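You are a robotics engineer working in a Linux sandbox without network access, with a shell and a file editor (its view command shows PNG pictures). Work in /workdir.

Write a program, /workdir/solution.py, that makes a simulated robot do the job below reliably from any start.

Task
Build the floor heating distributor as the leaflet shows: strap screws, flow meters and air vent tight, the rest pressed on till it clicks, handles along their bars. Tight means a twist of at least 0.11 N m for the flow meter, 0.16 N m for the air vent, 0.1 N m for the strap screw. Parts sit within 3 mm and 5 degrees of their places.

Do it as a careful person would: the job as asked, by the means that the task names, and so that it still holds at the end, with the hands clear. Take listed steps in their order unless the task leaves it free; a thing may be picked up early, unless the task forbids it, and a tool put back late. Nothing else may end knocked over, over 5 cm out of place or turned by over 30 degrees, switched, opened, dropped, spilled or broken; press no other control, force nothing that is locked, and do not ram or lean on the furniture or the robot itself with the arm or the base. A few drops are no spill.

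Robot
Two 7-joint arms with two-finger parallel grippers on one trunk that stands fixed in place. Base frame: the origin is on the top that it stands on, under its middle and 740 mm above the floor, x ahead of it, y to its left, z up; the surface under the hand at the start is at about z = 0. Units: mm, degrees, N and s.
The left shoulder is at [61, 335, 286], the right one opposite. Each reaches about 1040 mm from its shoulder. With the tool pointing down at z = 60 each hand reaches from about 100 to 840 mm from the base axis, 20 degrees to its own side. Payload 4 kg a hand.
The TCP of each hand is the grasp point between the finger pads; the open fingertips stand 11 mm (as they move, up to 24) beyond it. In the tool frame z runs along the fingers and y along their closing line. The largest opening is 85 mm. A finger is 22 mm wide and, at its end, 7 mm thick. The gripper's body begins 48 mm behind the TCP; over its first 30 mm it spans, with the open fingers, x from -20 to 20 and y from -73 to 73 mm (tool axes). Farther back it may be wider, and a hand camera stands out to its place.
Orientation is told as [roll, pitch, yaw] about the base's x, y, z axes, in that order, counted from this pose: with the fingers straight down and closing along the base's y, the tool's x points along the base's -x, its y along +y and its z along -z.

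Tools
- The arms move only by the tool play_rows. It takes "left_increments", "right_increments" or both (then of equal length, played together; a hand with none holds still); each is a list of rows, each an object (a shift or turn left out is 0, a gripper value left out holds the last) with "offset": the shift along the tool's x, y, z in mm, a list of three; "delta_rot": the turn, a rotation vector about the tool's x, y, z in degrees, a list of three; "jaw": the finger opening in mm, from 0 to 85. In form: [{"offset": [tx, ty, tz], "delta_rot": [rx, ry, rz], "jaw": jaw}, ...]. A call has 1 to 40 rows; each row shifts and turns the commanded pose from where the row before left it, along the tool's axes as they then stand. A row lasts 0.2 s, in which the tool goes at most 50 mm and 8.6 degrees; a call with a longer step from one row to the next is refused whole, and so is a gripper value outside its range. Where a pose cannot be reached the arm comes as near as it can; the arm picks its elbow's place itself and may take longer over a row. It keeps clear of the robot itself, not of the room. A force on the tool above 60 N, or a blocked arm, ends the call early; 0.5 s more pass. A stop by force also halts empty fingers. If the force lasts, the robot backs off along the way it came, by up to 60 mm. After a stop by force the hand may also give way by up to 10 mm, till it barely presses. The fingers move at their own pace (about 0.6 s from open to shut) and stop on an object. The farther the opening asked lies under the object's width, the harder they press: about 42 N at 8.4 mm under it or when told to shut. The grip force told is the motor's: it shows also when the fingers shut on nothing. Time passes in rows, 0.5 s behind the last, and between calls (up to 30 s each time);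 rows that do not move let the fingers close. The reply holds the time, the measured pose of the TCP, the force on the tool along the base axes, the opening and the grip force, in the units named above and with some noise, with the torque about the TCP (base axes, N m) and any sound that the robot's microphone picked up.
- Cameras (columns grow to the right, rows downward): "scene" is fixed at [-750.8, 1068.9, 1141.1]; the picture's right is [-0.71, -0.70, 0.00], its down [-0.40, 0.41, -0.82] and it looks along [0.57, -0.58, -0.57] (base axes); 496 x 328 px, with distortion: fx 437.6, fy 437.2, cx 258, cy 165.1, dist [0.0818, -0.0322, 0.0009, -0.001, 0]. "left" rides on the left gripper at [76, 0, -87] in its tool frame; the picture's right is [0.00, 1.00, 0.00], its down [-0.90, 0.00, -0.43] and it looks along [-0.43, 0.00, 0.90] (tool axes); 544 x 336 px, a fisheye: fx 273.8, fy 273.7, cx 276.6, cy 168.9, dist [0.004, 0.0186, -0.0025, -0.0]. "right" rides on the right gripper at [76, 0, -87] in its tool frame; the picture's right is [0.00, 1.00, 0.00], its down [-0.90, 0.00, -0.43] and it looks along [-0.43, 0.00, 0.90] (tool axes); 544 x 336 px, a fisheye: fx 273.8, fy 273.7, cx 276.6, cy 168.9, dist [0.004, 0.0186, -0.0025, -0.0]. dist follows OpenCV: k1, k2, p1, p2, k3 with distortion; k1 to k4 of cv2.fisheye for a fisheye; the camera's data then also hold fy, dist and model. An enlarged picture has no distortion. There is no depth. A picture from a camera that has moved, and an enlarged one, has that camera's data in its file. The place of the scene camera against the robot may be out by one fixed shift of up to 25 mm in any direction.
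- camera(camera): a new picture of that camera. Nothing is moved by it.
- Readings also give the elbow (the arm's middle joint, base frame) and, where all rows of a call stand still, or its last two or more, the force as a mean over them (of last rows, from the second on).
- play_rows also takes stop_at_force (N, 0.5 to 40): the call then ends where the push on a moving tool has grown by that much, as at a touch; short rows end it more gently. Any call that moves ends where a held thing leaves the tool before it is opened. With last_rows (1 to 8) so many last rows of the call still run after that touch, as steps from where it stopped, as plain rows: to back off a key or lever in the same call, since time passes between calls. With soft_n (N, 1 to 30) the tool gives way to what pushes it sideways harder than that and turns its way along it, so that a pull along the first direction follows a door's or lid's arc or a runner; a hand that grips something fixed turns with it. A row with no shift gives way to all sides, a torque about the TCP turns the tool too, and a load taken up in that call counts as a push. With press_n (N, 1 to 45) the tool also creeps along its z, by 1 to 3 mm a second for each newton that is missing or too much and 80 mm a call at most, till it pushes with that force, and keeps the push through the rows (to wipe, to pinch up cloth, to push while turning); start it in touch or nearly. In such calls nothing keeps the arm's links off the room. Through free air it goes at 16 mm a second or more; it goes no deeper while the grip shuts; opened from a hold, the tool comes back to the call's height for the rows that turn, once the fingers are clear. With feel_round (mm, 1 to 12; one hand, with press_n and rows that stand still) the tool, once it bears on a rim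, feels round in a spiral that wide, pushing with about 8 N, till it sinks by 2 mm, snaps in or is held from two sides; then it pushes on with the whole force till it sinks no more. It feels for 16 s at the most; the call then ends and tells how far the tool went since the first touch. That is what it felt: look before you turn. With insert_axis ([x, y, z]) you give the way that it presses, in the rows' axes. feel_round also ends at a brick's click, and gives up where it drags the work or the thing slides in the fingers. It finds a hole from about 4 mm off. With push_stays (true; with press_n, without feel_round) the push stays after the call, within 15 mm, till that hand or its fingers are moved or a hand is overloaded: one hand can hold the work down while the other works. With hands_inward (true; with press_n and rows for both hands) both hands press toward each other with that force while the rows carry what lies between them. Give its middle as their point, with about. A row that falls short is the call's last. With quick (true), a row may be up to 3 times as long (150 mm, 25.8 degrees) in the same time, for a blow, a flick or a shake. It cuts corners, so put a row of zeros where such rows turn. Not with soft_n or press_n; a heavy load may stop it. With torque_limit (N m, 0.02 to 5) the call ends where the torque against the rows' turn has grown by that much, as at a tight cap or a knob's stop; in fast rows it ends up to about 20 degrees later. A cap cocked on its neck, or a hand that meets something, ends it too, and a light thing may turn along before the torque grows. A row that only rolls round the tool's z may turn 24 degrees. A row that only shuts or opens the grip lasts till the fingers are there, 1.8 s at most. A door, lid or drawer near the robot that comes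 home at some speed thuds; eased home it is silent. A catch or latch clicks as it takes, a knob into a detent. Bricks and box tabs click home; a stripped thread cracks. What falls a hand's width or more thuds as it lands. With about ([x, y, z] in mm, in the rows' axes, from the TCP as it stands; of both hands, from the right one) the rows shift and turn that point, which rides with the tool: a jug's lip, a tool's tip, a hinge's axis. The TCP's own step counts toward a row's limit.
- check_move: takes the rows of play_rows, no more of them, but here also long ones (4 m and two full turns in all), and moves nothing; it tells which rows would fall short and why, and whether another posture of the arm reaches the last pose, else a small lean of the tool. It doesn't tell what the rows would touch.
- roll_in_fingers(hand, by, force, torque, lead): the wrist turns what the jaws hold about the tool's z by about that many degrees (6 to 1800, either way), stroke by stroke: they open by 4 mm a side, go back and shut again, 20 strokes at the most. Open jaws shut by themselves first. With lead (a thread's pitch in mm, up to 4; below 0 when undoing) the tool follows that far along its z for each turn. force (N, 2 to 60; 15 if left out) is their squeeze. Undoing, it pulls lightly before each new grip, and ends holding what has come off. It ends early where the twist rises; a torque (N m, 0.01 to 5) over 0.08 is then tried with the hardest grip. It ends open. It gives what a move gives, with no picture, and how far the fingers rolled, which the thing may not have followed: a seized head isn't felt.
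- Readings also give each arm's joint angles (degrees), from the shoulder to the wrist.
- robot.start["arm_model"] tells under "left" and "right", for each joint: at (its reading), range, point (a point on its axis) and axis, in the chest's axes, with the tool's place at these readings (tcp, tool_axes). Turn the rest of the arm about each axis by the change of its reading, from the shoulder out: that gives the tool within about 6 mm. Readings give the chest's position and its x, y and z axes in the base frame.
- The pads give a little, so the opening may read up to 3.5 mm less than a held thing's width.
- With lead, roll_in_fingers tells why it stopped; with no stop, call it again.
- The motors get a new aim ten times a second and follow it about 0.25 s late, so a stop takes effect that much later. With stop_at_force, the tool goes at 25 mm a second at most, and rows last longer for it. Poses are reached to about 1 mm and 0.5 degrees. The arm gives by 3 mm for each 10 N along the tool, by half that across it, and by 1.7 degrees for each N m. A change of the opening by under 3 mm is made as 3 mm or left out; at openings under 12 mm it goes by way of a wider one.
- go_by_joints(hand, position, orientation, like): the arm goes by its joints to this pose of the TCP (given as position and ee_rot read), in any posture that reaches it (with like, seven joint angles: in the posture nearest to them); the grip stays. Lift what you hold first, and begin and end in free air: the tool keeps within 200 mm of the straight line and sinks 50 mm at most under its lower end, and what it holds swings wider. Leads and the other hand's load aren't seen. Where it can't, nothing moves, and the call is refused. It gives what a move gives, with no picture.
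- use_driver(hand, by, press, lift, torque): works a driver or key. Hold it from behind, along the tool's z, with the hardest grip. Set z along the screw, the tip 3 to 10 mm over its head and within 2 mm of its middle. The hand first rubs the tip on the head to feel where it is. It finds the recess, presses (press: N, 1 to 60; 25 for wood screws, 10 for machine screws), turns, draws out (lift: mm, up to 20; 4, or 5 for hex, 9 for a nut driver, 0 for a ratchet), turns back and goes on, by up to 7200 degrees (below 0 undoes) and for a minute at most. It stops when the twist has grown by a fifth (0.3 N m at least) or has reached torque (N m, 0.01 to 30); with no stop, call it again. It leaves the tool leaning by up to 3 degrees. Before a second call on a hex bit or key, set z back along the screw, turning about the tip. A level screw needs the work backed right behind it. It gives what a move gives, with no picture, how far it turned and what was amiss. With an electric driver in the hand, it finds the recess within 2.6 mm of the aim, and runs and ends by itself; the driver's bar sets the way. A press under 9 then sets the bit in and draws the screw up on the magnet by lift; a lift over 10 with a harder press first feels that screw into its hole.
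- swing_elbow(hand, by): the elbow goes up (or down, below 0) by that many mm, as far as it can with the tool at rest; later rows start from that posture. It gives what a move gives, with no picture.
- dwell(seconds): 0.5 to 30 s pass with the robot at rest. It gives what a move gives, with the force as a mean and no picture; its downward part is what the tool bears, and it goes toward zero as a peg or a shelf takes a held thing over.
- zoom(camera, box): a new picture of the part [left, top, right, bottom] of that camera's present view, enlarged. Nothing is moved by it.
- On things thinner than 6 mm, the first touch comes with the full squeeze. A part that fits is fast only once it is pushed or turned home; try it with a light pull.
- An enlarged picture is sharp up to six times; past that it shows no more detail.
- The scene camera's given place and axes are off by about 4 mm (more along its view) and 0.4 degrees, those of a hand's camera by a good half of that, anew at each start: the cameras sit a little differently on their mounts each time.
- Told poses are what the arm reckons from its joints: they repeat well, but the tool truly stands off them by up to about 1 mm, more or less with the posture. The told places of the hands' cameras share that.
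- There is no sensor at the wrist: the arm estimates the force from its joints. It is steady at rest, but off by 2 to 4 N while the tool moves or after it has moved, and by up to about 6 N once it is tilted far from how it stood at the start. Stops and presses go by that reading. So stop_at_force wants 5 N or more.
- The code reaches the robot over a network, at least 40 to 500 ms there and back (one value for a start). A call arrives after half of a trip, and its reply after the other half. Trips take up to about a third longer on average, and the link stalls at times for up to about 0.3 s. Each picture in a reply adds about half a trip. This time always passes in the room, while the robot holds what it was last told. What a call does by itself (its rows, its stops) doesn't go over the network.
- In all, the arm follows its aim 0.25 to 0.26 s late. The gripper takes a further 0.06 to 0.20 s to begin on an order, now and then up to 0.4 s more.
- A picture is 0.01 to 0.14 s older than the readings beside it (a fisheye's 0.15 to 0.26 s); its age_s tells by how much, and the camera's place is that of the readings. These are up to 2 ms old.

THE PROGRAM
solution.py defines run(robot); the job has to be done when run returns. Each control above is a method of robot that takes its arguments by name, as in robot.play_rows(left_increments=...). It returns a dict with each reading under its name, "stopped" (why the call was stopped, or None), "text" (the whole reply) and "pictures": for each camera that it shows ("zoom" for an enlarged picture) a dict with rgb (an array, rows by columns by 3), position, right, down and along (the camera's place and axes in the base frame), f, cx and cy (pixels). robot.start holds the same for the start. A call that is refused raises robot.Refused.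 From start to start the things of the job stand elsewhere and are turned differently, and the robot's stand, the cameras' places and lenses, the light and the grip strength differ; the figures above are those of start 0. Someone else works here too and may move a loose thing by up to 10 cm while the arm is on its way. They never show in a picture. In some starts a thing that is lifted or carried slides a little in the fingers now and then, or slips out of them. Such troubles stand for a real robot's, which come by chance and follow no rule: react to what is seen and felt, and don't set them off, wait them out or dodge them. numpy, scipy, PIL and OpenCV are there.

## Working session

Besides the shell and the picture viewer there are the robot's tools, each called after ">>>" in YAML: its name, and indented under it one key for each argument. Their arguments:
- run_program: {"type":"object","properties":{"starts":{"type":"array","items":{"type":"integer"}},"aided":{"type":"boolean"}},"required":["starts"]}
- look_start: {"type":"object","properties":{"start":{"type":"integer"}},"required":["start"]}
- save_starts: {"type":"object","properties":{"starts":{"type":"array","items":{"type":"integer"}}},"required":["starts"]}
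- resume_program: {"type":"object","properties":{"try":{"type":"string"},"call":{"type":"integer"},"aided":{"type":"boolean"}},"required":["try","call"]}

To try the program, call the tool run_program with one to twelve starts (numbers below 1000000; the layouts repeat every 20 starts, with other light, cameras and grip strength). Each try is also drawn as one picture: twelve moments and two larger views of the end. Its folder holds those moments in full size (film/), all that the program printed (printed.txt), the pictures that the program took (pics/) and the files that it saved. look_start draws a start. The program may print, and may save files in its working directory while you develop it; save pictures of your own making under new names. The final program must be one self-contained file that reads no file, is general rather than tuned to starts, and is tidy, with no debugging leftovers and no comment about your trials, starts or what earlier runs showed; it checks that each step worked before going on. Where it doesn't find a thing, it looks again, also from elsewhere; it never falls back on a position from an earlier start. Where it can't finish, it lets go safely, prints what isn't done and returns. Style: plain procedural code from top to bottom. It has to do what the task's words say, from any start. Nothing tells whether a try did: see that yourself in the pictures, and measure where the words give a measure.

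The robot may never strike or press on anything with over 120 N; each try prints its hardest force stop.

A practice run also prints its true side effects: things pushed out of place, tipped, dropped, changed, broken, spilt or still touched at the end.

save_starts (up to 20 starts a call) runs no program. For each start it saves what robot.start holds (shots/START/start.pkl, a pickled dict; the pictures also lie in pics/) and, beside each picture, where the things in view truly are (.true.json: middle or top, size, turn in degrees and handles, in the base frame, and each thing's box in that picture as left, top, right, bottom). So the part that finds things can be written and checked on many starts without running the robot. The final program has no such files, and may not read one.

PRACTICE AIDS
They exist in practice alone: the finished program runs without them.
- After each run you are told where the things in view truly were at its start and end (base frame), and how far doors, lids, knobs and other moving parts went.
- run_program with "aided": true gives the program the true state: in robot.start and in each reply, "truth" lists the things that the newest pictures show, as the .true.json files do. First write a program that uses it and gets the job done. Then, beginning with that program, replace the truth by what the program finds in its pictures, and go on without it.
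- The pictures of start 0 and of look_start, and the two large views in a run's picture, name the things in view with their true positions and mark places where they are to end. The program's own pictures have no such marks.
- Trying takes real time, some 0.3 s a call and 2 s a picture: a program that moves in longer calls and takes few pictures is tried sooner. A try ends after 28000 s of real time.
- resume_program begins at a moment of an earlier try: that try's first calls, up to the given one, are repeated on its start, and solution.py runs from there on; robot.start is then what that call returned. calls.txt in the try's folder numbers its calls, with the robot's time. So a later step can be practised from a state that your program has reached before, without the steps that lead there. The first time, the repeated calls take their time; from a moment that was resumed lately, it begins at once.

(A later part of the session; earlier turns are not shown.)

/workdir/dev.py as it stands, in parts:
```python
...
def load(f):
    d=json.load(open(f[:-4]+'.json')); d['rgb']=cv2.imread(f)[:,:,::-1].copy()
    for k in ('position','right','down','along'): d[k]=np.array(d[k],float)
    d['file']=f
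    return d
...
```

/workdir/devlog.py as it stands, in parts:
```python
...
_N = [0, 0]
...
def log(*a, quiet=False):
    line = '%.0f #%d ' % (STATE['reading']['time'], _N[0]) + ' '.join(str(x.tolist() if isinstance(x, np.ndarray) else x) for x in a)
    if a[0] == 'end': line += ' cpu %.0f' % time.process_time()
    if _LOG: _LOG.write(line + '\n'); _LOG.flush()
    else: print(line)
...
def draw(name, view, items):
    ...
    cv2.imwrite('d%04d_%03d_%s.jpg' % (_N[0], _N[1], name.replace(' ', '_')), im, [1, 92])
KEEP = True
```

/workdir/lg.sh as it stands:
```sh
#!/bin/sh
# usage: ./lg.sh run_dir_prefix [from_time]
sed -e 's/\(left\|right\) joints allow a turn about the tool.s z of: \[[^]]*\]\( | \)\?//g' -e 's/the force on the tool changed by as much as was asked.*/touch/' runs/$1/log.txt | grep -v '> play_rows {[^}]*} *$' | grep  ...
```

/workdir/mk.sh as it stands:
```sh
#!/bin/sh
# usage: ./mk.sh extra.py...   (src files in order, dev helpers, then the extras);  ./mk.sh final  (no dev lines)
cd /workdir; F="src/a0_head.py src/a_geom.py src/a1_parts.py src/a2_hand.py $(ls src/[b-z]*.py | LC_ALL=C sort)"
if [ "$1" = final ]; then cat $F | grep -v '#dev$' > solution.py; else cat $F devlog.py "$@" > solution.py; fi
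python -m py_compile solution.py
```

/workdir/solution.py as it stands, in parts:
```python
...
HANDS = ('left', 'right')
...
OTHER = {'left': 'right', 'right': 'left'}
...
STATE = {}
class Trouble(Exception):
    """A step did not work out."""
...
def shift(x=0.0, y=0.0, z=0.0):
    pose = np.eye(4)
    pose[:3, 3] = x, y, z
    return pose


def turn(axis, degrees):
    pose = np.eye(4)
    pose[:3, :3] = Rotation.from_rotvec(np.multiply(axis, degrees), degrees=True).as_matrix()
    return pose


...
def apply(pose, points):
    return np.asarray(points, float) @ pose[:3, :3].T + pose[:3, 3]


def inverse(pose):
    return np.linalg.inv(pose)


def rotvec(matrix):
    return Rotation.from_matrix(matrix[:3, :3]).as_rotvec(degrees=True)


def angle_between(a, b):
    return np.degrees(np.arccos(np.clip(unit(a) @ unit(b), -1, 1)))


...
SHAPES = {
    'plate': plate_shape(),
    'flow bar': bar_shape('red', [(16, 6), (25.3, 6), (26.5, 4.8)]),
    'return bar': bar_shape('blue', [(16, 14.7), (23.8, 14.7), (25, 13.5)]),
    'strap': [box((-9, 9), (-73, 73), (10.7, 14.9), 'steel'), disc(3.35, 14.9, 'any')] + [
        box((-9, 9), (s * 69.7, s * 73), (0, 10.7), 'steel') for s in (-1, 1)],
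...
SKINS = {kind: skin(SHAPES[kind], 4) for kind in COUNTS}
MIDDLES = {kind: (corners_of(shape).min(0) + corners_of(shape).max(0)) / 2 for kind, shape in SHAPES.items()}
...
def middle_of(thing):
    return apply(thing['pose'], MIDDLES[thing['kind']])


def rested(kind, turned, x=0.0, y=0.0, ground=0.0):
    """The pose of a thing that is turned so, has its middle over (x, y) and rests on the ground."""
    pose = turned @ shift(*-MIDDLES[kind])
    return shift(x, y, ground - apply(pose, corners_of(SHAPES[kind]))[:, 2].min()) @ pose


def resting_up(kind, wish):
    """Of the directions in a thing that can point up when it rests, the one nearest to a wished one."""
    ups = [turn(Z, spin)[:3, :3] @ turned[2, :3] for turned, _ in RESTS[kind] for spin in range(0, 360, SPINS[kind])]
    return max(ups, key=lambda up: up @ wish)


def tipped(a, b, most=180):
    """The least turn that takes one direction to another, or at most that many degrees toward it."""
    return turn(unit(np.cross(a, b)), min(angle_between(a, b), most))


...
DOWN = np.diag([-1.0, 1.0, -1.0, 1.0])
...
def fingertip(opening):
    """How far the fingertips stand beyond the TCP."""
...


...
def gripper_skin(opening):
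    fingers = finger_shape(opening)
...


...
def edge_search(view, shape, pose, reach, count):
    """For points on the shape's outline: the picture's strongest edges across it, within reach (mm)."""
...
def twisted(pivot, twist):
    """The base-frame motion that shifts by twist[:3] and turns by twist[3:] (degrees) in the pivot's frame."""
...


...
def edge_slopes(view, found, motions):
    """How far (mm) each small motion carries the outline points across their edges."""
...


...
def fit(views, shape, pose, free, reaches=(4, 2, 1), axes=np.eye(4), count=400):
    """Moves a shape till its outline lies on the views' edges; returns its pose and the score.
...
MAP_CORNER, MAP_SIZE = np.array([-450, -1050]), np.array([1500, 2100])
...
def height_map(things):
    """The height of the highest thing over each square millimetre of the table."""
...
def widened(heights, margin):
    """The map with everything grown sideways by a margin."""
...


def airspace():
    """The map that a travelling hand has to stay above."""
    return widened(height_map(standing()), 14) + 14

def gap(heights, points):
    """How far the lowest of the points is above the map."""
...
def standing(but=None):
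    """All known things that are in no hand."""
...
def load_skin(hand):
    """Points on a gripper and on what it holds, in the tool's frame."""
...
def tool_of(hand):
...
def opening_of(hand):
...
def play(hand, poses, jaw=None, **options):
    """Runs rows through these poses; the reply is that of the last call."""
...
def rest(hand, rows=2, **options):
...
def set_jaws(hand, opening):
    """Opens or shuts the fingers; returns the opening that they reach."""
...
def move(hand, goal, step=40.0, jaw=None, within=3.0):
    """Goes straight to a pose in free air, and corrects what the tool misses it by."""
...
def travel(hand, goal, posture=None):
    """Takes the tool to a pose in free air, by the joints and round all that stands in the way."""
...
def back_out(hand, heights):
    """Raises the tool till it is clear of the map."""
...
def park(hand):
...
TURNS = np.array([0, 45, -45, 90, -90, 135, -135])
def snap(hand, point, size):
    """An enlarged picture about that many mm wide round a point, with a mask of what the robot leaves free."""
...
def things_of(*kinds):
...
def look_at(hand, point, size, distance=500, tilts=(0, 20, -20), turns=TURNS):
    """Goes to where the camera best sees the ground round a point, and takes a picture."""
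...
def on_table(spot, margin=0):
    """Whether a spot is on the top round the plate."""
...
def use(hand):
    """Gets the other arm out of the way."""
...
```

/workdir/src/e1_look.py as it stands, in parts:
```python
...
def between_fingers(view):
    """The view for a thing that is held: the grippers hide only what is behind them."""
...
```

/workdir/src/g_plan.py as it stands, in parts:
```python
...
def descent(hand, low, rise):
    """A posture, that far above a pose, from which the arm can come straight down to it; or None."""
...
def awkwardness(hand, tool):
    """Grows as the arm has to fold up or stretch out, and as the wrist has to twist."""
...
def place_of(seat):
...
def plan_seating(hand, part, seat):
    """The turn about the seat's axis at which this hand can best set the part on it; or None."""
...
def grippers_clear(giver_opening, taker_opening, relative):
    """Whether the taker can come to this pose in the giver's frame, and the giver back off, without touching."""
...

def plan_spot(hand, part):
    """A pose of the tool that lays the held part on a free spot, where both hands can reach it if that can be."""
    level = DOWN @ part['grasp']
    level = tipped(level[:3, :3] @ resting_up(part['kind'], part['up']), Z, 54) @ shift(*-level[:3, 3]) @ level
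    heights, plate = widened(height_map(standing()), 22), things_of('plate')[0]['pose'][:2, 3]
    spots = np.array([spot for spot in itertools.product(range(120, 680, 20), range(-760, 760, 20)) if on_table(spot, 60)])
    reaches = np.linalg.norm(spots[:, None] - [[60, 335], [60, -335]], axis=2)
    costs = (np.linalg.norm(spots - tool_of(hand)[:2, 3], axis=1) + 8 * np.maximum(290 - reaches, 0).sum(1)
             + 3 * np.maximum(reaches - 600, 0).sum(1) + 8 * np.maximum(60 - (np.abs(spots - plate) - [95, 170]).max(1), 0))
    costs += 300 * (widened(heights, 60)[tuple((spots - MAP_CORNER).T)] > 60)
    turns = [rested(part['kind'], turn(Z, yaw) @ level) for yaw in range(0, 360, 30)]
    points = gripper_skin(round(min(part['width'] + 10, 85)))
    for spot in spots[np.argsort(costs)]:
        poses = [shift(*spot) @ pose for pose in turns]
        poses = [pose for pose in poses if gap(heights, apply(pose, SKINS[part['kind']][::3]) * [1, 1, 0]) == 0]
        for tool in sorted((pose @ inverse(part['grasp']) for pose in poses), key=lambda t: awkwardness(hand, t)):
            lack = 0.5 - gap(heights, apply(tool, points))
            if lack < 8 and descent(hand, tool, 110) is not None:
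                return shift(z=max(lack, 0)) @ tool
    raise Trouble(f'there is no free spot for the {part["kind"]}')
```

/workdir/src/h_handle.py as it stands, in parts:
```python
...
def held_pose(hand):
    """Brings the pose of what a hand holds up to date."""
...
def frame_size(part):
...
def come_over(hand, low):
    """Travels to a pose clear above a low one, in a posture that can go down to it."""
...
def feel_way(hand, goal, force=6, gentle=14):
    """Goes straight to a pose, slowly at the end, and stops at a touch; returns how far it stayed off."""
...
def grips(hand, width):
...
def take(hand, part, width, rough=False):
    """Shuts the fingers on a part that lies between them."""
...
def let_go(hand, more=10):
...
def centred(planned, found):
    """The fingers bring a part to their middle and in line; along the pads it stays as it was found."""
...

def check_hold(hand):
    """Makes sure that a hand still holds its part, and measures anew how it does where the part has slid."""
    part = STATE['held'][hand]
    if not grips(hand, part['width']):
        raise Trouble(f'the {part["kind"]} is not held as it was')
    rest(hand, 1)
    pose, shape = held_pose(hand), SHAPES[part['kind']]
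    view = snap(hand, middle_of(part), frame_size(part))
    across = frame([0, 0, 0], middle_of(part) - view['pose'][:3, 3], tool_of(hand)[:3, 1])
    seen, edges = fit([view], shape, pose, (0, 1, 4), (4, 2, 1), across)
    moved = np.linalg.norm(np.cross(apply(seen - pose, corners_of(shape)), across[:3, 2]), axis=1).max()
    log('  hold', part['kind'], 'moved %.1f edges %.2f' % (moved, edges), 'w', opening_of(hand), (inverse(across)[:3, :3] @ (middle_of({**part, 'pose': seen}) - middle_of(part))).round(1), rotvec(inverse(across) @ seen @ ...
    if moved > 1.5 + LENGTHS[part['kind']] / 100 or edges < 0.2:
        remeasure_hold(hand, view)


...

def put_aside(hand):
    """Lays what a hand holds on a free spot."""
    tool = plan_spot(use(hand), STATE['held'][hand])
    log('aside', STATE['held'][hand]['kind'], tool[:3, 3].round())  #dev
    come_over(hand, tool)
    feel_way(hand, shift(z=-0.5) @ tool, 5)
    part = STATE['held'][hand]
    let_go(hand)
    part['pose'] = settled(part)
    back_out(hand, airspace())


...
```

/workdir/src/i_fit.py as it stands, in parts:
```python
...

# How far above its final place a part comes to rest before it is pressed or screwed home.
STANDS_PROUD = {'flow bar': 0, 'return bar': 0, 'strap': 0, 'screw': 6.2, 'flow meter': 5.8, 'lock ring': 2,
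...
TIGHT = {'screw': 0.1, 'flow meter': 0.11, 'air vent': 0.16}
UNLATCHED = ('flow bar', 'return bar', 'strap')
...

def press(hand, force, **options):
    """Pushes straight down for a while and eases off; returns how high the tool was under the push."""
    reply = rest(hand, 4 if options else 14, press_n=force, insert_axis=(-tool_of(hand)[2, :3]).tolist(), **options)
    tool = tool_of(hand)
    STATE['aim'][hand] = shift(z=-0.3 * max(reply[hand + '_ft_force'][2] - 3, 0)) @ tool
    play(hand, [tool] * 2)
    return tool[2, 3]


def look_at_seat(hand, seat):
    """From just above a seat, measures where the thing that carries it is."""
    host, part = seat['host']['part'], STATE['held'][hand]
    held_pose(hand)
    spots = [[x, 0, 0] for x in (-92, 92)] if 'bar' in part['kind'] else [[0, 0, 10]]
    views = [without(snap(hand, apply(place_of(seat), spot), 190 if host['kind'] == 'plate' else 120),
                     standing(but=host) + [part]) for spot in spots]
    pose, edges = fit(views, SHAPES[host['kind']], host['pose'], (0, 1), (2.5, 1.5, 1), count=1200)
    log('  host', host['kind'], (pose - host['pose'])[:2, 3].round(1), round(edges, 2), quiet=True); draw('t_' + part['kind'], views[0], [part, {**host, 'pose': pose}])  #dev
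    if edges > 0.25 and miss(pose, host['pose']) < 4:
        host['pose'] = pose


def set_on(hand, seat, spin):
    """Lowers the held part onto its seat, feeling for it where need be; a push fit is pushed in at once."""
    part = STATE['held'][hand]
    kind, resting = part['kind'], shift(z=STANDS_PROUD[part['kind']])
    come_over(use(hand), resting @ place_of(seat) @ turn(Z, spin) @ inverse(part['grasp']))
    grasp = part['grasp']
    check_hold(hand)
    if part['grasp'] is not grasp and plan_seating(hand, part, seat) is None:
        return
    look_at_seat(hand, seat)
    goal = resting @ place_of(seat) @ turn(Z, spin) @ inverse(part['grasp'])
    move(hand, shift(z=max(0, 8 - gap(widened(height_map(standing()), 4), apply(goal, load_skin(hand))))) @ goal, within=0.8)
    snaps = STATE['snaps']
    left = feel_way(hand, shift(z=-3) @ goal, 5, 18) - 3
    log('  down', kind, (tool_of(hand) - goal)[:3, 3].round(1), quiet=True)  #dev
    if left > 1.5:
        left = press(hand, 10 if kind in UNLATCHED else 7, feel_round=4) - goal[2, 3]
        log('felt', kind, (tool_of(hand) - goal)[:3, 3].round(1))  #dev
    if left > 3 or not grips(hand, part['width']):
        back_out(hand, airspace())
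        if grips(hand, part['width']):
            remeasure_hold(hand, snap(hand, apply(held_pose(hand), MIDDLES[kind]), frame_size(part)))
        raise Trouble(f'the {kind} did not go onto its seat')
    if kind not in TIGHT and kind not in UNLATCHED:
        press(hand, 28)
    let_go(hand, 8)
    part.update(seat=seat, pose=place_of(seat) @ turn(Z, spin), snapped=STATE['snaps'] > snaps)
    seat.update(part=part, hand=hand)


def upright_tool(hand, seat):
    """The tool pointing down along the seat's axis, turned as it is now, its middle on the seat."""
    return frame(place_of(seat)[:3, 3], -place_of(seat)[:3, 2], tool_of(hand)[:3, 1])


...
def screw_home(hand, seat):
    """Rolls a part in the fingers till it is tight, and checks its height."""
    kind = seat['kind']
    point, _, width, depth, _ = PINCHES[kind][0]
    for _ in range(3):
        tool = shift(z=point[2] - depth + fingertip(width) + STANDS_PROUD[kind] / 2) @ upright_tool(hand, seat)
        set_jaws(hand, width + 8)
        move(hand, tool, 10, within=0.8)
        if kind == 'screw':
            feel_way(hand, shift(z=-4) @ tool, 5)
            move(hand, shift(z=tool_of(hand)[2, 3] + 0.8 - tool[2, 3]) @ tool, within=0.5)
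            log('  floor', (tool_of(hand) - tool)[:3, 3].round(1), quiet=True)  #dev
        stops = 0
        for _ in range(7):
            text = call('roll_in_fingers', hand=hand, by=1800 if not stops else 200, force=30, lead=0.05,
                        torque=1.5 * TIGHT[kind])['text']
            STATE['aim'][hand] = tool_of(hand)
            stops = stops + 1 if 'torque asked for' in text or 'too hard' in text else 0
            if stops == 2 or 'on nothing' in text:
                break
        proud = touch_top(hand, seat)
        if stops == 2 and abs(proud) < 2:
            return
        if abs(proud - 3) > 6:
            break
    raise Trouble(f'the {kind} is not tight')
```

```bash
cd /workdir; python - <<'E'
f='src/h_handle.py'
s=open(f).read(); i=s.index('def check_hold('); j=s.index('def put_aside(')
s=s[:i]+'''def see_hold(hand, camera):
    """A picture of what a hand holds, taken by either hand's camera."""
    part = STATE['held'][hand]
    held_pose(hand)
    return between_fingers(snap(camera, middle_of(part), frame_size(part)))


def check_hold(hand):
    """Makes sure that a hand still holds its part, and measures how; returns whether the part has slid."""
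    part = STATE['held'][hand]
    if not grips(hand, part['width']):
        raise Trouble(f'the {part["kind"]} is not held as it was')
    rest(hand, 1)
    view, shape, tool = see_hold(hand, hand), SHAPES[part['kind']], tool_of(hand)
    keep_case('h', [view], part, hand=hand)  #dev
    seen, edges = fit([view], shape, part['pose'], (0, 1, 2, 4), (4, 2, 1), tool, spread=(2, 3))
    motion = [seen @ inverse(part['pose'])]
    moved = np.abs(edge_slopes(view, edge_search(view, shape, part['pose'], 1, 100), motion)).max(initial=0)
    log('  hold', part['kind'], 'moved %.1f edges %.2f' % (moved, edges), 'w', opening_of(hand), change_of(part, seen, tool), off_truth(part)); draw('h_' + part['kind'], view, [part])  #dev
    if moved > 2 or edges < 0.25:
        remeasure_hold(hand, view)
        return True
    part['grasp'] = inverse(tool) @ fit([view], shape, part['pose'], (0, 1, 2), (2, 1), spread=(1.5, 3))[0]
    return False


def measure_hold(hand, views):
    """Finds how a part lies between the pads from views by both cameras; only a screw's head can be held askew."""
    part, tool = STATE['held'][hand], tool_of(hand)
    keep_case('s', views, part, hand=hand)  #dev
    free = range(5) if part['kind'] == 'screw' and part['width'] > 8 else (0, 1, 2, 4)
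    pinch = shift(z=fingertip(part['width']) - 7)
    guesses = [tool @ twisted(pinch, [x, 0, z, 0, tilt, 0]) @ part['grasp']
               for x, z, tilt in ((0, 0, 0), (6, 0, 0), (-6, 0, 0), (0, 0, 12), (0, 0, -12), (0, 6, 0), (0, -6, 0))]
    fits = [fit(views, SHAPES[part['kind']], guess, free, (5, 3, 2, 1), tool, spread=(3, 6)) for guess in guesses]
    pose, edges = max(fits, key=lambda fitted: fitted[1] + 0.04 * (fitted is fits[0]))
    log('  both', part['kind'], change_of(part, pose, tool), round(edges, 2), round(fits[0][1], 2), len(views), off_truth({**part, 'pose': pose})); [draw('s_' + part['kind'], v, [{**part, 'pose': pose}]) for v in views]  #dev
    if edges > 0.25:
        part.update(pose=pose, grasp=inverse(tool) @ pose)


def remeasure_hold(hand, view):
    """Brings the other hand's camera as a second eye."""
    part = STATE['held'][hand]
    side = look_at(OTHER[hand], middle_of(part), frame_size(part) + 20, 280, (55, -55, 40, -40), TURNS[:5])
    measure_hold(hand, [view] + ([between_fingers(side)] if side else []))
    park(OTHER[hand])


def hand_over(giver, plan):
    """Passes a part to the other hand, which takes it along its axis."""
    taker, part, hold = OTHER[giver], STATE['held'][giver], plan['hold']
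    tool, giver_posture, taker_posture = plan['meeting']
    park(taker)
    travel(giver, tool, giver_posture)
    set_jaws(taker, plan['width'] + 12)
    travel(taker, held_pose(giver) @ hold @ shift(z=-130), taker_posture)
    move(taker, part['pose'] @ hold @ shift(z=-42))
    rest(taker, 1)
    measure_hold(giver, [see_hold(giver, camera) for camera in HANDS])
    if not grips(giver, part['width']) or not grippers_clear(part['width'], plan['width'], part['grasp'] @ hold):
        raise Trouble(f'the {part["kind"]} has slid too far to be handed over')
    move(taker, part['pose'] @ hold @ shift(z=-42), within=1)
    if feel_way(taker, part['pose'] @ hold, 7, 8) > 2:
        raise Trouble(f'the {taker} hand met something at the handover')
    giver_width = part['width']
    take(taker, part, plan['width'])
    part.update(grasp=centred(inverse(hold), part['grasp']), up=Z)
    set_jaws(giver, giver_width + 12)
    move(giver, STATE['aim'][giver] @ shift(z=-50), 25, jaw=giver_width + 12)
    set_jaws(giver, 85)
    measure_hold(taker, [see_hold(taker, camera) for camera in HANDS])
    move(giver, STATE['aim'][giver] @ shift(z=-80), 25)
    park(giver)


'''+s[j:]
open(f,'w').write(s)

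def sub(f,a,b,n=1):
    s=open(f).read(); assert s.count(a)>=1,(f,a); assert n!=1 or s.count(a)==1,(f,a,s.count(a)); open(f,'w').write(s.replace(a,b))
f='src/i_fit.py'
s=open(f).read(); i=s.index('def set_on('); j=s.index('def upright_tool(')
s=s[:i]+'''def set_on(hand, seat, spin):
    """Lowers the held part onto its seat, feeling for it where need be; a push fit is pushed in at once."""
    part = STATE['held'][hand]
    kind, (proud, engaged) = part['kind'], SEATING[part['kind']]
    come_over(use(hand), shift(z=proud) @ place_of(seat) @ turn(Z, spin) @ inverse(part['grasp']))
    if check_hold(hand) and plan_seating(hand, part, seat) is None:
        return
    look_at_seat(hand, seat)
    goal = shift(z=proud) @ place_of(seat) @ turn(Z, spin) @ inverse(part['grasp'])
    above = 8 - gap(widened(height_map(standing()), 4), apply(goal, load_skin(hand)))
    move(hand, shift(z=max(above, 0)) @ goal, within=0.8)
    snaps = STATE['snaps']
    left = feel_way(hand, shift(z=-3) @ goal, 5, 18) - 3
    log('  down', kind, (tool_of(hand) - goal)[:3, 3].round(1))  #dev
    if left > engaged:
        left = press(hand, 10 if kind in UNLATCHED else 7, feel_round=3 if kind == 'strap' else 4) - goal[2, 3]
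        log('  felt', kind, (tool_of(hand) - goal)[:3, 3].round(1))  #dev
    if left > engaged and kind in UNLATCHED:
        left = press(hand, 10, aside=apply(inverse(tool_of(hand)), goal[:3, 3]) * Y) - goal[2, 3]
        log('  centred', kind, (tool_of(hand) - goal)[:3, 3].round(1))  #dev
    if left > engaged + 0.3 or not grips(hand, part['width']):
        back_out(hand, airspace())
        if grips(hand, part['width']):
            remeasure_hold(hand, see_hold(hand, hand))
        raise Trouble(f'the {kind} did not go onto its seat')
    if kind not in TIGHT and kind not in UNLATCHED:
        press(hand, 28)
        log('  pushed', kind, (tool_of(hand) - goal)[:3, 3].round(1))  #dev
    let_go(hand, 8)
    part.update(seat=seat, pose=place_of(seat) @ turn(Z, spin), snapped=STATE['snaps'] > snaps)
    seat.update(part=part, hand=hand)


'''+s[j:]
i=s.index('def press('); j=s.index('def look_at_seat(')
s=s[:i]+'''def press(hand, force, aside=np.zeros(3), **options):
    """Pushes straight down for a while, shifting aside or feeling round if told to; returns the tool's height."""
    shares = np.zeros(4) if options else np.minimum(np.arange(1, 15) / 6, 1)
    reply = play(hand, [STATE['aim'][hand] @ shift(*aside * share) for share in shares], press_n=force,
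                 insert_axis=(-tool_of(hand)[2, :3]).tolist(), **options)
    tool = tool_of(hand)
    STATE['aim'][hand] = shift(z=-0.3 * max(reply[hand + '_ft_force'][2] - 3, 0)) @ tool
    play(hand, [tool] * 2)
    return tool[2, 3]


'''+s[j:]
i=s.index('# How far above its final'); j=s.index('TIGHT = ')
s=s[:i]+'''# How far above its final place a part comes to rest before it is pressed or screwed home, and from how far above
# that it cannot miss its seat any more.
SEATING = {'flow bar': (0, 2), 'return bar': (0, 2), 'strap': (0, 1.1), 'screw': (6.2, 6.5), 'flow meter': (5.8, 1.8),
           'lock ring': (2, 2), 'actuator': (1.2, 2), 'thermometer': (5.6, 1.8), 'air vent': (5.6, 1.8), 'cap': (3, 1.5),
           'red handle': (4, 1.5), 'blue handle': (4, 1.5)}
'''+s[j:]
s=s.replace("STANDS_PROUD[part['kind']]","SEATING[part['kind']][0]").replace("STANDS_PROUD[kind]","SEATING[kind][0]")
s=s.replace("""    pose, edges = fit(views, SHAPES[host['kind']], host['pose'], (0, 1), (2.5""","""    keep_case('t', views, host, hand=hand)  #dev
    pose, edges = fit(views, SHAPES[host['kind']], host['pose'], (0, 1), (2.5""")
open(f,'w').write(s)

f='src/g_plan.py'
s=open(f).read(); i=s.index('def plan_spot(')
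s=s[:i]+'''def plan_spot(hand, part):
    """A pose of the tool that lays the held part on a free spot, where both hands can reach it if that can be."""
    hanging = DOWN @ part['grasp']
    hanging, up = shift(*-hanging[:3, 3]) @ hanging, hanging[:3, :3] @ resting_up(part['kind'], part['up'])
    heights, plate = widened(height_map(standing()), 22), things_of('plate')[0]['pose'][:2, 3]
    spots = np.array([spot for spot in itertools.product(range(120, 680, 20), range(-760, 760, 20)) if on_table(spot, 60)])
    reaches = np.linalg.norm(spots[:, None] - [[60, 335], [60, -335]], axis=2)
    costs = (np.linalg.norm(spots - tool_of(hand)[:2, 3], axis=1) + 8 * np.maximum(290 - reaches, 0).sum(1)
             + 3 * np.maximum(reaches - 600, 0).sum(1) + 8 * np.maximum(60 - (np.abs(spots - plate) - [95, 170]).max(1), 0))
    costs += 300 * (widened(heights, 60)[tuple((spots - MAP_CORNER).T)] > 60)
    points = gripper_skin(round(min(part['width'] + 10, 85)))
    for most in (54, 30, 0):
        turns = [rested(part['kind'], turn(Z, yaw) @ tipped(up, Z, most) @ hanging) for yaw in range(0, 360, 30)]
        if apply(turns[0] @ inverse(part['grasp']), points)[:, 2].min() < -3 and most:
            continue
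        for spot in spots[np.argsort(costs)]:
            poses = [shift(*spot) @ pose for pose in turns]
            poses = [pose for pose in poses if gap(heights, apply(pose, SKINS[part['kind']][::3]) * [1, 1, 0]) == 0]
            for tool in sorted((pose @ inverse(part['grasp']) for pose in poses), key=lambda t: awkwardness(hand, t)):
                lack = 0.5 - gap(heights, apply(tool, points))
                if lack < 12 and descent(hand, tool, 110) is not None:
                    return shift(z=max(lack, 0)) @ tool
    raise Trouble(f'there is no free spot for the {part["kind"]}')
'''
open(f,'w').write(s)

s=open('devlog.py').read()
s=s.replace('KEEP = True','''def packed(w):
    return {**{k: v for k, v in w.items() if k not in ('maps', 'free', 'screens', 'rgb')}, 'free': np.packbits(w['free'] > 0.5), 'jpg': cv2.imencode('.jpg', w['rgb'], [1, 98, cv2.IMWRITE_JPEG_SAMPLING_FACTOR, cv2.IMWRITE_JPEG_SAMPLING_FACTOR_444])[1]}
def plain(t): return {k: v for k, v in t.items() if k in ('kind', 'pose', 'grasp', 'width')}
def keep_case(name, views, part, **more):
    if KEEP: pickle.dump({'views': [packed(w) for w in views], 'part': plain(part), 'others': [plain(t) for t in standing(but=part)], 'tools': {h: tool_of(h) for h in HANDS}, **more}, open('c%04d_%s_%s.pkl' % (_N[0], name, part['kind'].replace(' ', '_')), 'wb'))
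NAMES = {'bracket strap': 'strap', 'valve actuator': 'actuator', 'red valve handle': 'red handle', 'blue valve handle': 'blue handle', 'strap screw': 'screw'}
def off_truth(part):
    mid = apply(part['pose'], [-9.3, 0, -3]) if 'bar' in part['kind'] else middle_of(part)
    ts = [t for t in STATE['reading'].get('truth') or [] if NAMES.get(t['name'], t['name']) == part['kind']]
    if not ts: return ''
    t = min(ts, key=lambda t: np.linalg.norm(mid - t['centre']))
    if np.linalg.norm(mid - t['centre']) > 60: return ''
    return 'ERR %s tilt %.0f/%d' % ((mid - t['centre']).round().astype(int).tolist(), angle_between(part['pose'][:3, 2], Z), t['tilt'])
def change_of(part, pose, tool):
    return str((inverse(tool)[:3, :3] @ apply(pose - part['pose'], MIDDLES[part['kind']])).round(1).tolist()) + str(rotvec(inverse(tool) @ pose @ inverse(part['pose']) @ tool).round(1).tolist())
KEEP = True''')
open('devlog.py','w').write(s)
s=open('dv2.py').read()
s+='''def keep_case(*a,**k): pass
def off_truth(p): return ''
def change_of(part, pose, tool):
    return str((inverse(tool)[:3, :3] @ apply(pose - part['pose'], MIDDLES[part['kind']])).round(1).tolist()) + str(rotvec(inverse(tool) @ pose @ inverse(part['pose']) @ tool).round(1).tolist())
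def case(f):
    c=pickle.load(open(f,'rb'))
    for v in c['views']:
        v['rgb']=cv2.imdecode(v.pop('jpg'),1); h,w=v['rgb'].shape[:2]; v['free']=np.unpackbits(v['free'])[:h*w].reshape(h,w)
    return c
'''
open('dv2.py','w').write(s)
E
./mk.sh; python -m pyflakes solution.py 2>&1 | head; python - <<'E'
import pickle
s=pickle.load(open('/workdir/shots/0/start.pkl','rb')); print([k for k in s]); print(type(s.get('truth')))
E
grep -n "truth" -r old tmp/*.py | head -5
```

```text
python3.13: No module named pyflakes
['stopped', 'text', 'time', 'left_position', 'left_ee_rot', 'left_ft_force', 'left_wrist_torque', 'left_grip_width', 'left_gripper_force', 'left_joint angles', 'left_elbow', 'right_position', 'right_ee_rot', 'right_ft_force', 'right_wrist_torque', 'right_grip_width', 'right_gripper_force', 'right_joint angles', 'right_elbow', 'chest position', 'chest axes', 'pictures', 'arm_model']
<class 'NoneType'>
tmp/col.py:7:    vs=views_of(RUNS[k]); T=truth_of(k); py=np.mean([t['centre'][1] for kk,p,t in truth_of(k) if 0]) if 0 else None
tmp/det3.py:3:    F=pickle.load(open(f'tmp/det_{k}.pkl','rb')); T=truth_of(k)
tmp/e30.py:25:        must(jump('right',g)); stay('right',2); zoom_at('right',np.array(P,float),560); r=robot.camera(camera='right'); print([t['name'] for t in r.get('truth',[])] if isinstance(r.get('truth'),list) else r.get('truth'))
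tmp/e30.py:28:        must(jump('left',T(P[0]+60,P[1]+40,330,200))); stay('left',2); r=robot.zoom(camera='left',box=[200,60,350,210]); print(r.get('truth'))
```

```bash
cd /workdir; python - <<'E'
s=open('devlog.py').read()
s=s.replace("""    ts = [t for t in STATE['reading'].get('truth') or [] if""","""    tr = STATE['reading'].get('truth') or []; tr = tr.get('things', []) if isinstance(tr, dict) else tr
    ts = [t for t in tr if""")
open('devlog.py','w').write(s)
E
./mk.sh
```

```text
(no output)
```

>>> run_program:
  starts: [0,5,2,4]
  aided: true

```text
start 0: the program ran to its end; ended at 3532 s after 1389 calls; force stops 0; side effects: none; picture: runs/035_start0/film.png
truly, at the start (base frame, mm): flow bar middle [175.0, 99.0, 36.0], turned -61.0 degrees; return bar middle [346.0, -275.0, 42.0], turned 0.0 degrees; bracket strap middle [428.0, 118.0, 8.0], turned -110.0 degrees; bracket strap middle [482.0, -115.0, 8.0], turned 8.0 degrees; flow meter middle [241.0, 284.0, 10.0], turned -1.0 degrees; flow meter middle [315.0, 339.0, 10.0], turned 84.0 degrees; flow meter middle [283.0, 422.0, 10.0], turned -78.0 degrees; lock ring middle [444.0, 500.0, 8.0], turned -90.0 degrees; lock ring middle [306.0, 520.0, 8.0], turned -89.0 degrees; lock ring middle [512.0, 243.0, 8.0], turned -26.0 degrees; valve actuator middle [433.0, -357.0, 20.0], turned 13.0 degrees; valve actuator middle [314.0, -391.0, 20.0], turned -123.0 degrees; valve actuator middle [285.0, -467.0, 20.0], turned -40.0 degrees; red valve handle middle [553.0, 415.0, 11.0], turned 56.0 degrees; blue valve handle middle [235.0, -347.0, 11.0], turned 152.0 degrees; strap screw middle [210.0, 392.0, 4.0], turned 113.0 degrees
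truly, at the end (base frame, mm): flow bar middle [372.0, -32.0, 56.0], turned -90.0 degrees; return bar middle [269.0, -31.0, 56.0], turned -90.0 degrees; bracket strap middle [319.0, 52.0, 72.0], turned -90.0 degrees; bracket strap middle [320.0, -133.0, 72.0], turned -90.0 degrees; flow meter middle [372.0, 9.0, 107.0], turned 18.0 degrees; flow meter middle [372.0, -41.0, 107.0], turned 139.0 degrees; flow meter middle [372.0, -91.0, 107.0], turned -43.0 degrees; lock ring middle [372.0, -41.0, 96.0], turned 164.0 degrees; lock ring middle [372.0, -91.0, 96.0], turned 162.0 degrees; lock ring middle [372.0, 9.0, 96.0], turned -93.0 degrees; valve actuator middle [269.0, 10.0, 102.0], turned 36.0 degrees; valve actuator middle [269.0, -40.0, 102.0], turned -159.0 degrees; valve actuator middle [268.0, -90.0, 102.0], turned 23.0 degrees; red valve handle middle [553.0, 415.0, 11.0], turned 56.0 degrees; blue valve handle middle [235.0, -347.0, 11.0], turned 152.0 degrees; strap screw middle [320.0, 52.0, 74.0], turned -144.0 degrees
the screw is not where it was; trying again
the right hand cannot reach there; trying again
the right hand cannot reach there; trying again
the right hand cannot reach there; trying again
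the right hand cannot reach there; trying again
the right hand has no free way; trying again
the right hand cannot reach there; trying again
the right hand has no free way; trying again
the right hand has no free way; trying again
the right hand has no free way; trying again
the right hand has no free way; trying again
stopping, since the right hand has no free way
not done: cap, blue handle, red handle

start 5: the program ran to its end; ended at 4743 s after 2711 calls; force stops 0; side effects: none; picture: runs/035_start5/film.png
truly, at the start (base frame, mm): flow bar middle [346.0, 95.0, 42.0], turned 0.0 degrees; return bar middle [346.0, -375.0, 42.0], turned 0.0 degrees; bracket strap middle [573.0, 236.0, 8.0], turned -72.0 degrees; bracket strap middle [473.0, -178.0, 8.0], turned -21.0 degrees; flow meter middle [152.0, -161.0, 10.0], turned 56.0 degrees; flow meter middle [364.0, 301.0, 10.0], turned 72.0 degrees; flow meter middle [482.0, -79.0, 10.0], turned -112.0 degrees; lock ring middle [317.0, 158.0, 8.0], turned -11.0 degrees; lock ring middle [534.0, 348.0, 8.0], turned -129.0 degrees; lock ring middle [472.0, 0.0, 8.0], turned -41.0 degrees; valve actuator middle [43.0, -472.0, 20.0], turned 178.0 degrees; valve actuator middle [116.0, -84.0, 20.0], turned 161.0 degrees; valve actuator middle [365.0, -571.0, 20.0], turned -66.0 degrees; red valve handle middle [254.0, 340.0, 11.0], turned -11.0 degrees; blue valve handle middle [253.0, -474.0, 11.0], turned -93.0 degrees; strap screw middle [391.0, 179.0, 4.0], turned -20.0 degrees
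truly, at the end (base frame, mm): flow bar middle [372.0, -132.0, 56.0], turned -90.0 degrees; return bar middle [269.0, -131.0, 56.0], turned -90.0 degrees; bracket strap middle [320.0, -48.0, 72.0], turned -90.0 degrees; bracket strap middle [321.0, -233.0, 72.0], turned -90.0 degrees; flow meter middle [372.0, -141.0, 107.0], turned -56.0 degrees; flow meter middle [373.0, -191.0, 107.0], turned 136.0 degrees; flow meter middle [372.0, -91.0, 107.0], turned -163.0 degrees; lock ring middle [372.0, -141.0, 96.0], turned 12.0 degrees; lock ring middle [373.0, -191.0, 96.0], turned 156.0 degrees; lock ring middle [372.0, -91.0, 96.0], turned -5.0 degrees; valve actuator middle [43.0, -472.0, 20.0], turned 178.0 degrees; valve actuator middle [116.0, -84.0, 20.0], turned 161.0 degrees; valve actuator middle [365.0, -571.0, 20.0], turned -66.0 degrees; red valve handle middle [254.0, 340.0, 11.0], turned -11.0 degrees; blue valve handle middle [253.0, -474.0, 11.0], turned -93.0 degrees; strap screw middle [320.0, -232.0, 74.0], turned -104.0 degrees
the left hand was stopped: stopped in row 2 (left hand): the held thing left the tool; the commanded pose is now the measured one; trying again
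the lock ring is not where it was; trying again
no lock ring was found; trying again
no lock ring was found; trying again
no lock ring was found; trying again
no lock ring was found; trying again
no lock ring was found; trying again
no lock ring was found; trying again
no lock ring was found; trying again
no lock ring was found; trying again
stopping, since no lock ring was found
not done: lock ring, actuator, actuator, actuator, thermometer, air vent, cap, blue handle, red handle

start 2: the program ran to its end; ended at 3684 s after 1574 calls; force stops 0; side effects: none; picture: runs/035_start2/film.png
truly, at the start (base frame, mm): flow bar middle [381.0, 390.0, 20.0], turned 160.0 degrees; return bar middle [346.0, -175.0, 42.0], turned 0.0 degrees; bracket strap middle [487.0, 171.0, 8.0], turned -4.0 degrees; bracket strap middle [131.0, 79.0, 8.0], turned 154.0 degrees; flow meter middle [300.0, 256.0, 10.0], turned 60.0 degrees; flow meter middle [440.0, 153.0, 10.0], turned 71.0 degrees; flow meter middle [311.0, 581.0, 10.0], turned 18.0 degrees; lock ring middle [322.0, 510.0, 8.0], turned -65.0 degrees; lock ring middle [207.0, 83.0, 8.0], turned 111.0 degrees; lock ring middle [415.0, 465.0, 8.0], turned 13.0 degrees; valve actuator middle [313.0, -353.0, 20.0], turned -65.0 degrees; valve actuator middle [285.0, -256.0, 20.0], turned 112.0 degrees; valve actuator middle [394.0, -324.0, 20.0], turned -66.0 degrees; red valve handle middle [192.0, 201.0, 11.0], turned -138.0 degrees; blue valve handle middle [201.0, -449.0, 11.0], turned 79.0 degrees; strap screw middle [294.0, 527.0, 4.0], turned 52.0 degrees
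truly, at the end (base frame, mm): flow bar middle [372.0, 69.0, 56.0], turned -90.0 degrees; return bar middle [268.0, 70.0, 56.0], turned -90.0 degrees; bracket strap middle [319.0, 153.0, 72.0], turned 90.0 degrees; bracket strap middle [319.0, -32.0, 72.0], turned 90.0 degrees; flow meter middle [372.0, 110.0, 107.0], turned -145.0 degrees; flow meter middle [372.0, 60.0, 107.0], turned -13.0 degrees; flow meter middle [372.0, 10.0, 107.0], turned 125.0 degrees; lock ring middle [372.0, 10.0, 96.0], turned -140.0 degrees; lock ring middle [372.0, 110.0, 96.0], turned 163.0 degrees; lock ring middle [372.0, 60.0, 96.0], turned -4.0 degrees; valve actuator middle [160.0, 3.0, 20.0], turned 90.0 degrees; red valve handle middle [192.0, 201.0, 11.0], turned -138.0 degrees; blue valve handle middle [201.0, -449.0, 11.0], turned 79.0 degrees; strap screw middle [320.0, 152.0, 74.0], turned -161.0 degrees; strap screw middle [320.0, -32.0, 74.0], turned 118.0 degrees; air vent middle [650.0, 381.0, 16.0], turned 151.0 degrees
the right arm was stopped: stopped (right hand): the held thing left the tool; the commanded pose is now the measured one; trying again
the return bar did not go onto its seat; trying again
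the return bar did not go onto its seat; trying again
the return bar did not go onto its seat; trying again
the return bar did not go onto its seat; trying again
the return bar did not go onto its seat; trying again
the return bar did not go onto its seat; trying again
the strap did not go onto its seat; trying again
the left hand has no free way; trying again
the left hand has no free way; trying again
the left hand has no free way; trying again
the left hand has no free way; trying again
the left hand has no free way; trying again
the left hand has no free way; trying again
the left hand has no free way; trying again
the left hand has no free way; trying again
the left hand has no free way; trying again
the left hand has no free way; trying again
stopping, since the left hand has no free way
not done: actuator, thermometer, air vent, cap, blue handle, red handle

start 4: the program ran to its end; ended at 894 s after 520 calls; force stops 0; side effects: none; picture: runs/035_start4/film.png
truly, at the start (base frame, mm): flow bar middle [348.0, 344.0, 26.0], turned -2.0 degrees; return bar middle [346.0, -75.0, 42.0], turned 0.0 degrees; bracket strap middle [449.0, 168.0, 8.0], turned 6.0 degrees; bracket strap middle [140.0, 72.0, 8.0], turned -51.0 degrees; flow meter middle [205.0, 219.0, 10.0], turned 102.0 degrees; flow meter middle [468.0, 611.0, 10.0], turned -72.0 degrees; flow meter middle [361.0, 639.0, 10.0], turned 0.0 degrees; lock ring middle [167.0, 439.0, 8.0], turned 3.0 degrees; lock ring middle [470.0, 450.0, 8.0], turned -147.0 degrees; lock ring middle [143.0, 217.0, 8.0], turned 45.0 degrees; valve actuator middle [63.0, -167.0, 20.0], turned -161.0 degrees; valve actuator middle [78.0, -79.0, 20.0], turned 146.0 degrees; valve actuator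 middle [442.0, -196.0, 20.0], turned -49.0 degrees; red valve handle middle [126.0, 611.0, 11.0], turned 113.0 degrees; blue valve handle middle [203.0, -248.0, 11.0], turned -155.0 degrees; strap screw middle [344.0, 507.0, 4.0], turned -73.0 degrees
truly, at the end (base frame, mm): flow bar middle [372.0, 170.0, 56.0], turned -90.0 degrees; return bar middle [269.0, 168.0, 56.0], turned -90.0 degrees; bracket strap middle [321.0, 68.0, 73.0], turned 91.0 degrees; bracket strap middle [321.0, 253.0, 73.0], turned 90.0 degrees; flow meter middle [201.0, 218.0, 10.0], turned 178.0 degrees; flow meter middle [468.0, 611.0, 10.0], turned -72.0 degrees; flow meter middle [361.0, 639.0, 10.0], turned 0.0 degrees; lock ring middle [167.0, 439.0, 8.0], turned 3.0 degrees; lock ring middle [470.0, 450.0, 8.0], turned -147.0 degrees; lock ring middle [143.0, 217.0, 8.0], turned 45.0 degrees; valve actuator middle [63.0, -167.0, 20.0], turned -161.0 degrees; valve actuator middle [78.0, -79.0, 20.0], turned 146.0 degrees; valve actuator middle [442.0, -196.0, 20.0], turned -49.0 degrees; red valve handle middle [126.0, 611.0, 11.0], turned 113.0 degrees; blue valve handle middle [203.0, -248.0, 11.0], turned -155.0 degrees; strap screw middle [344.0, 507.0, 4.0], turned -73.0 degrees
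the strap did not go onto its seat; trying again
the right hand fell short; trying again
the strap is not where it was; trying again
there is no room to take the strap; trying again
there is no room to take the strap; trying again
there is no room to take the strap; trying again
there is no room to take the strap; trying again
there is no room to take the strap; trying again
there is no room to take the strap; trying again
there is no room to take the strap; trying again
stopping, since there is no room to take the strap
not done: strap, screw, screw, flow meter, flow meter, flow meter, lock ring, lock ring, lock ring, actuator, actuator, actuator, thermometer, air vent, cap, blue handle, red handle
```

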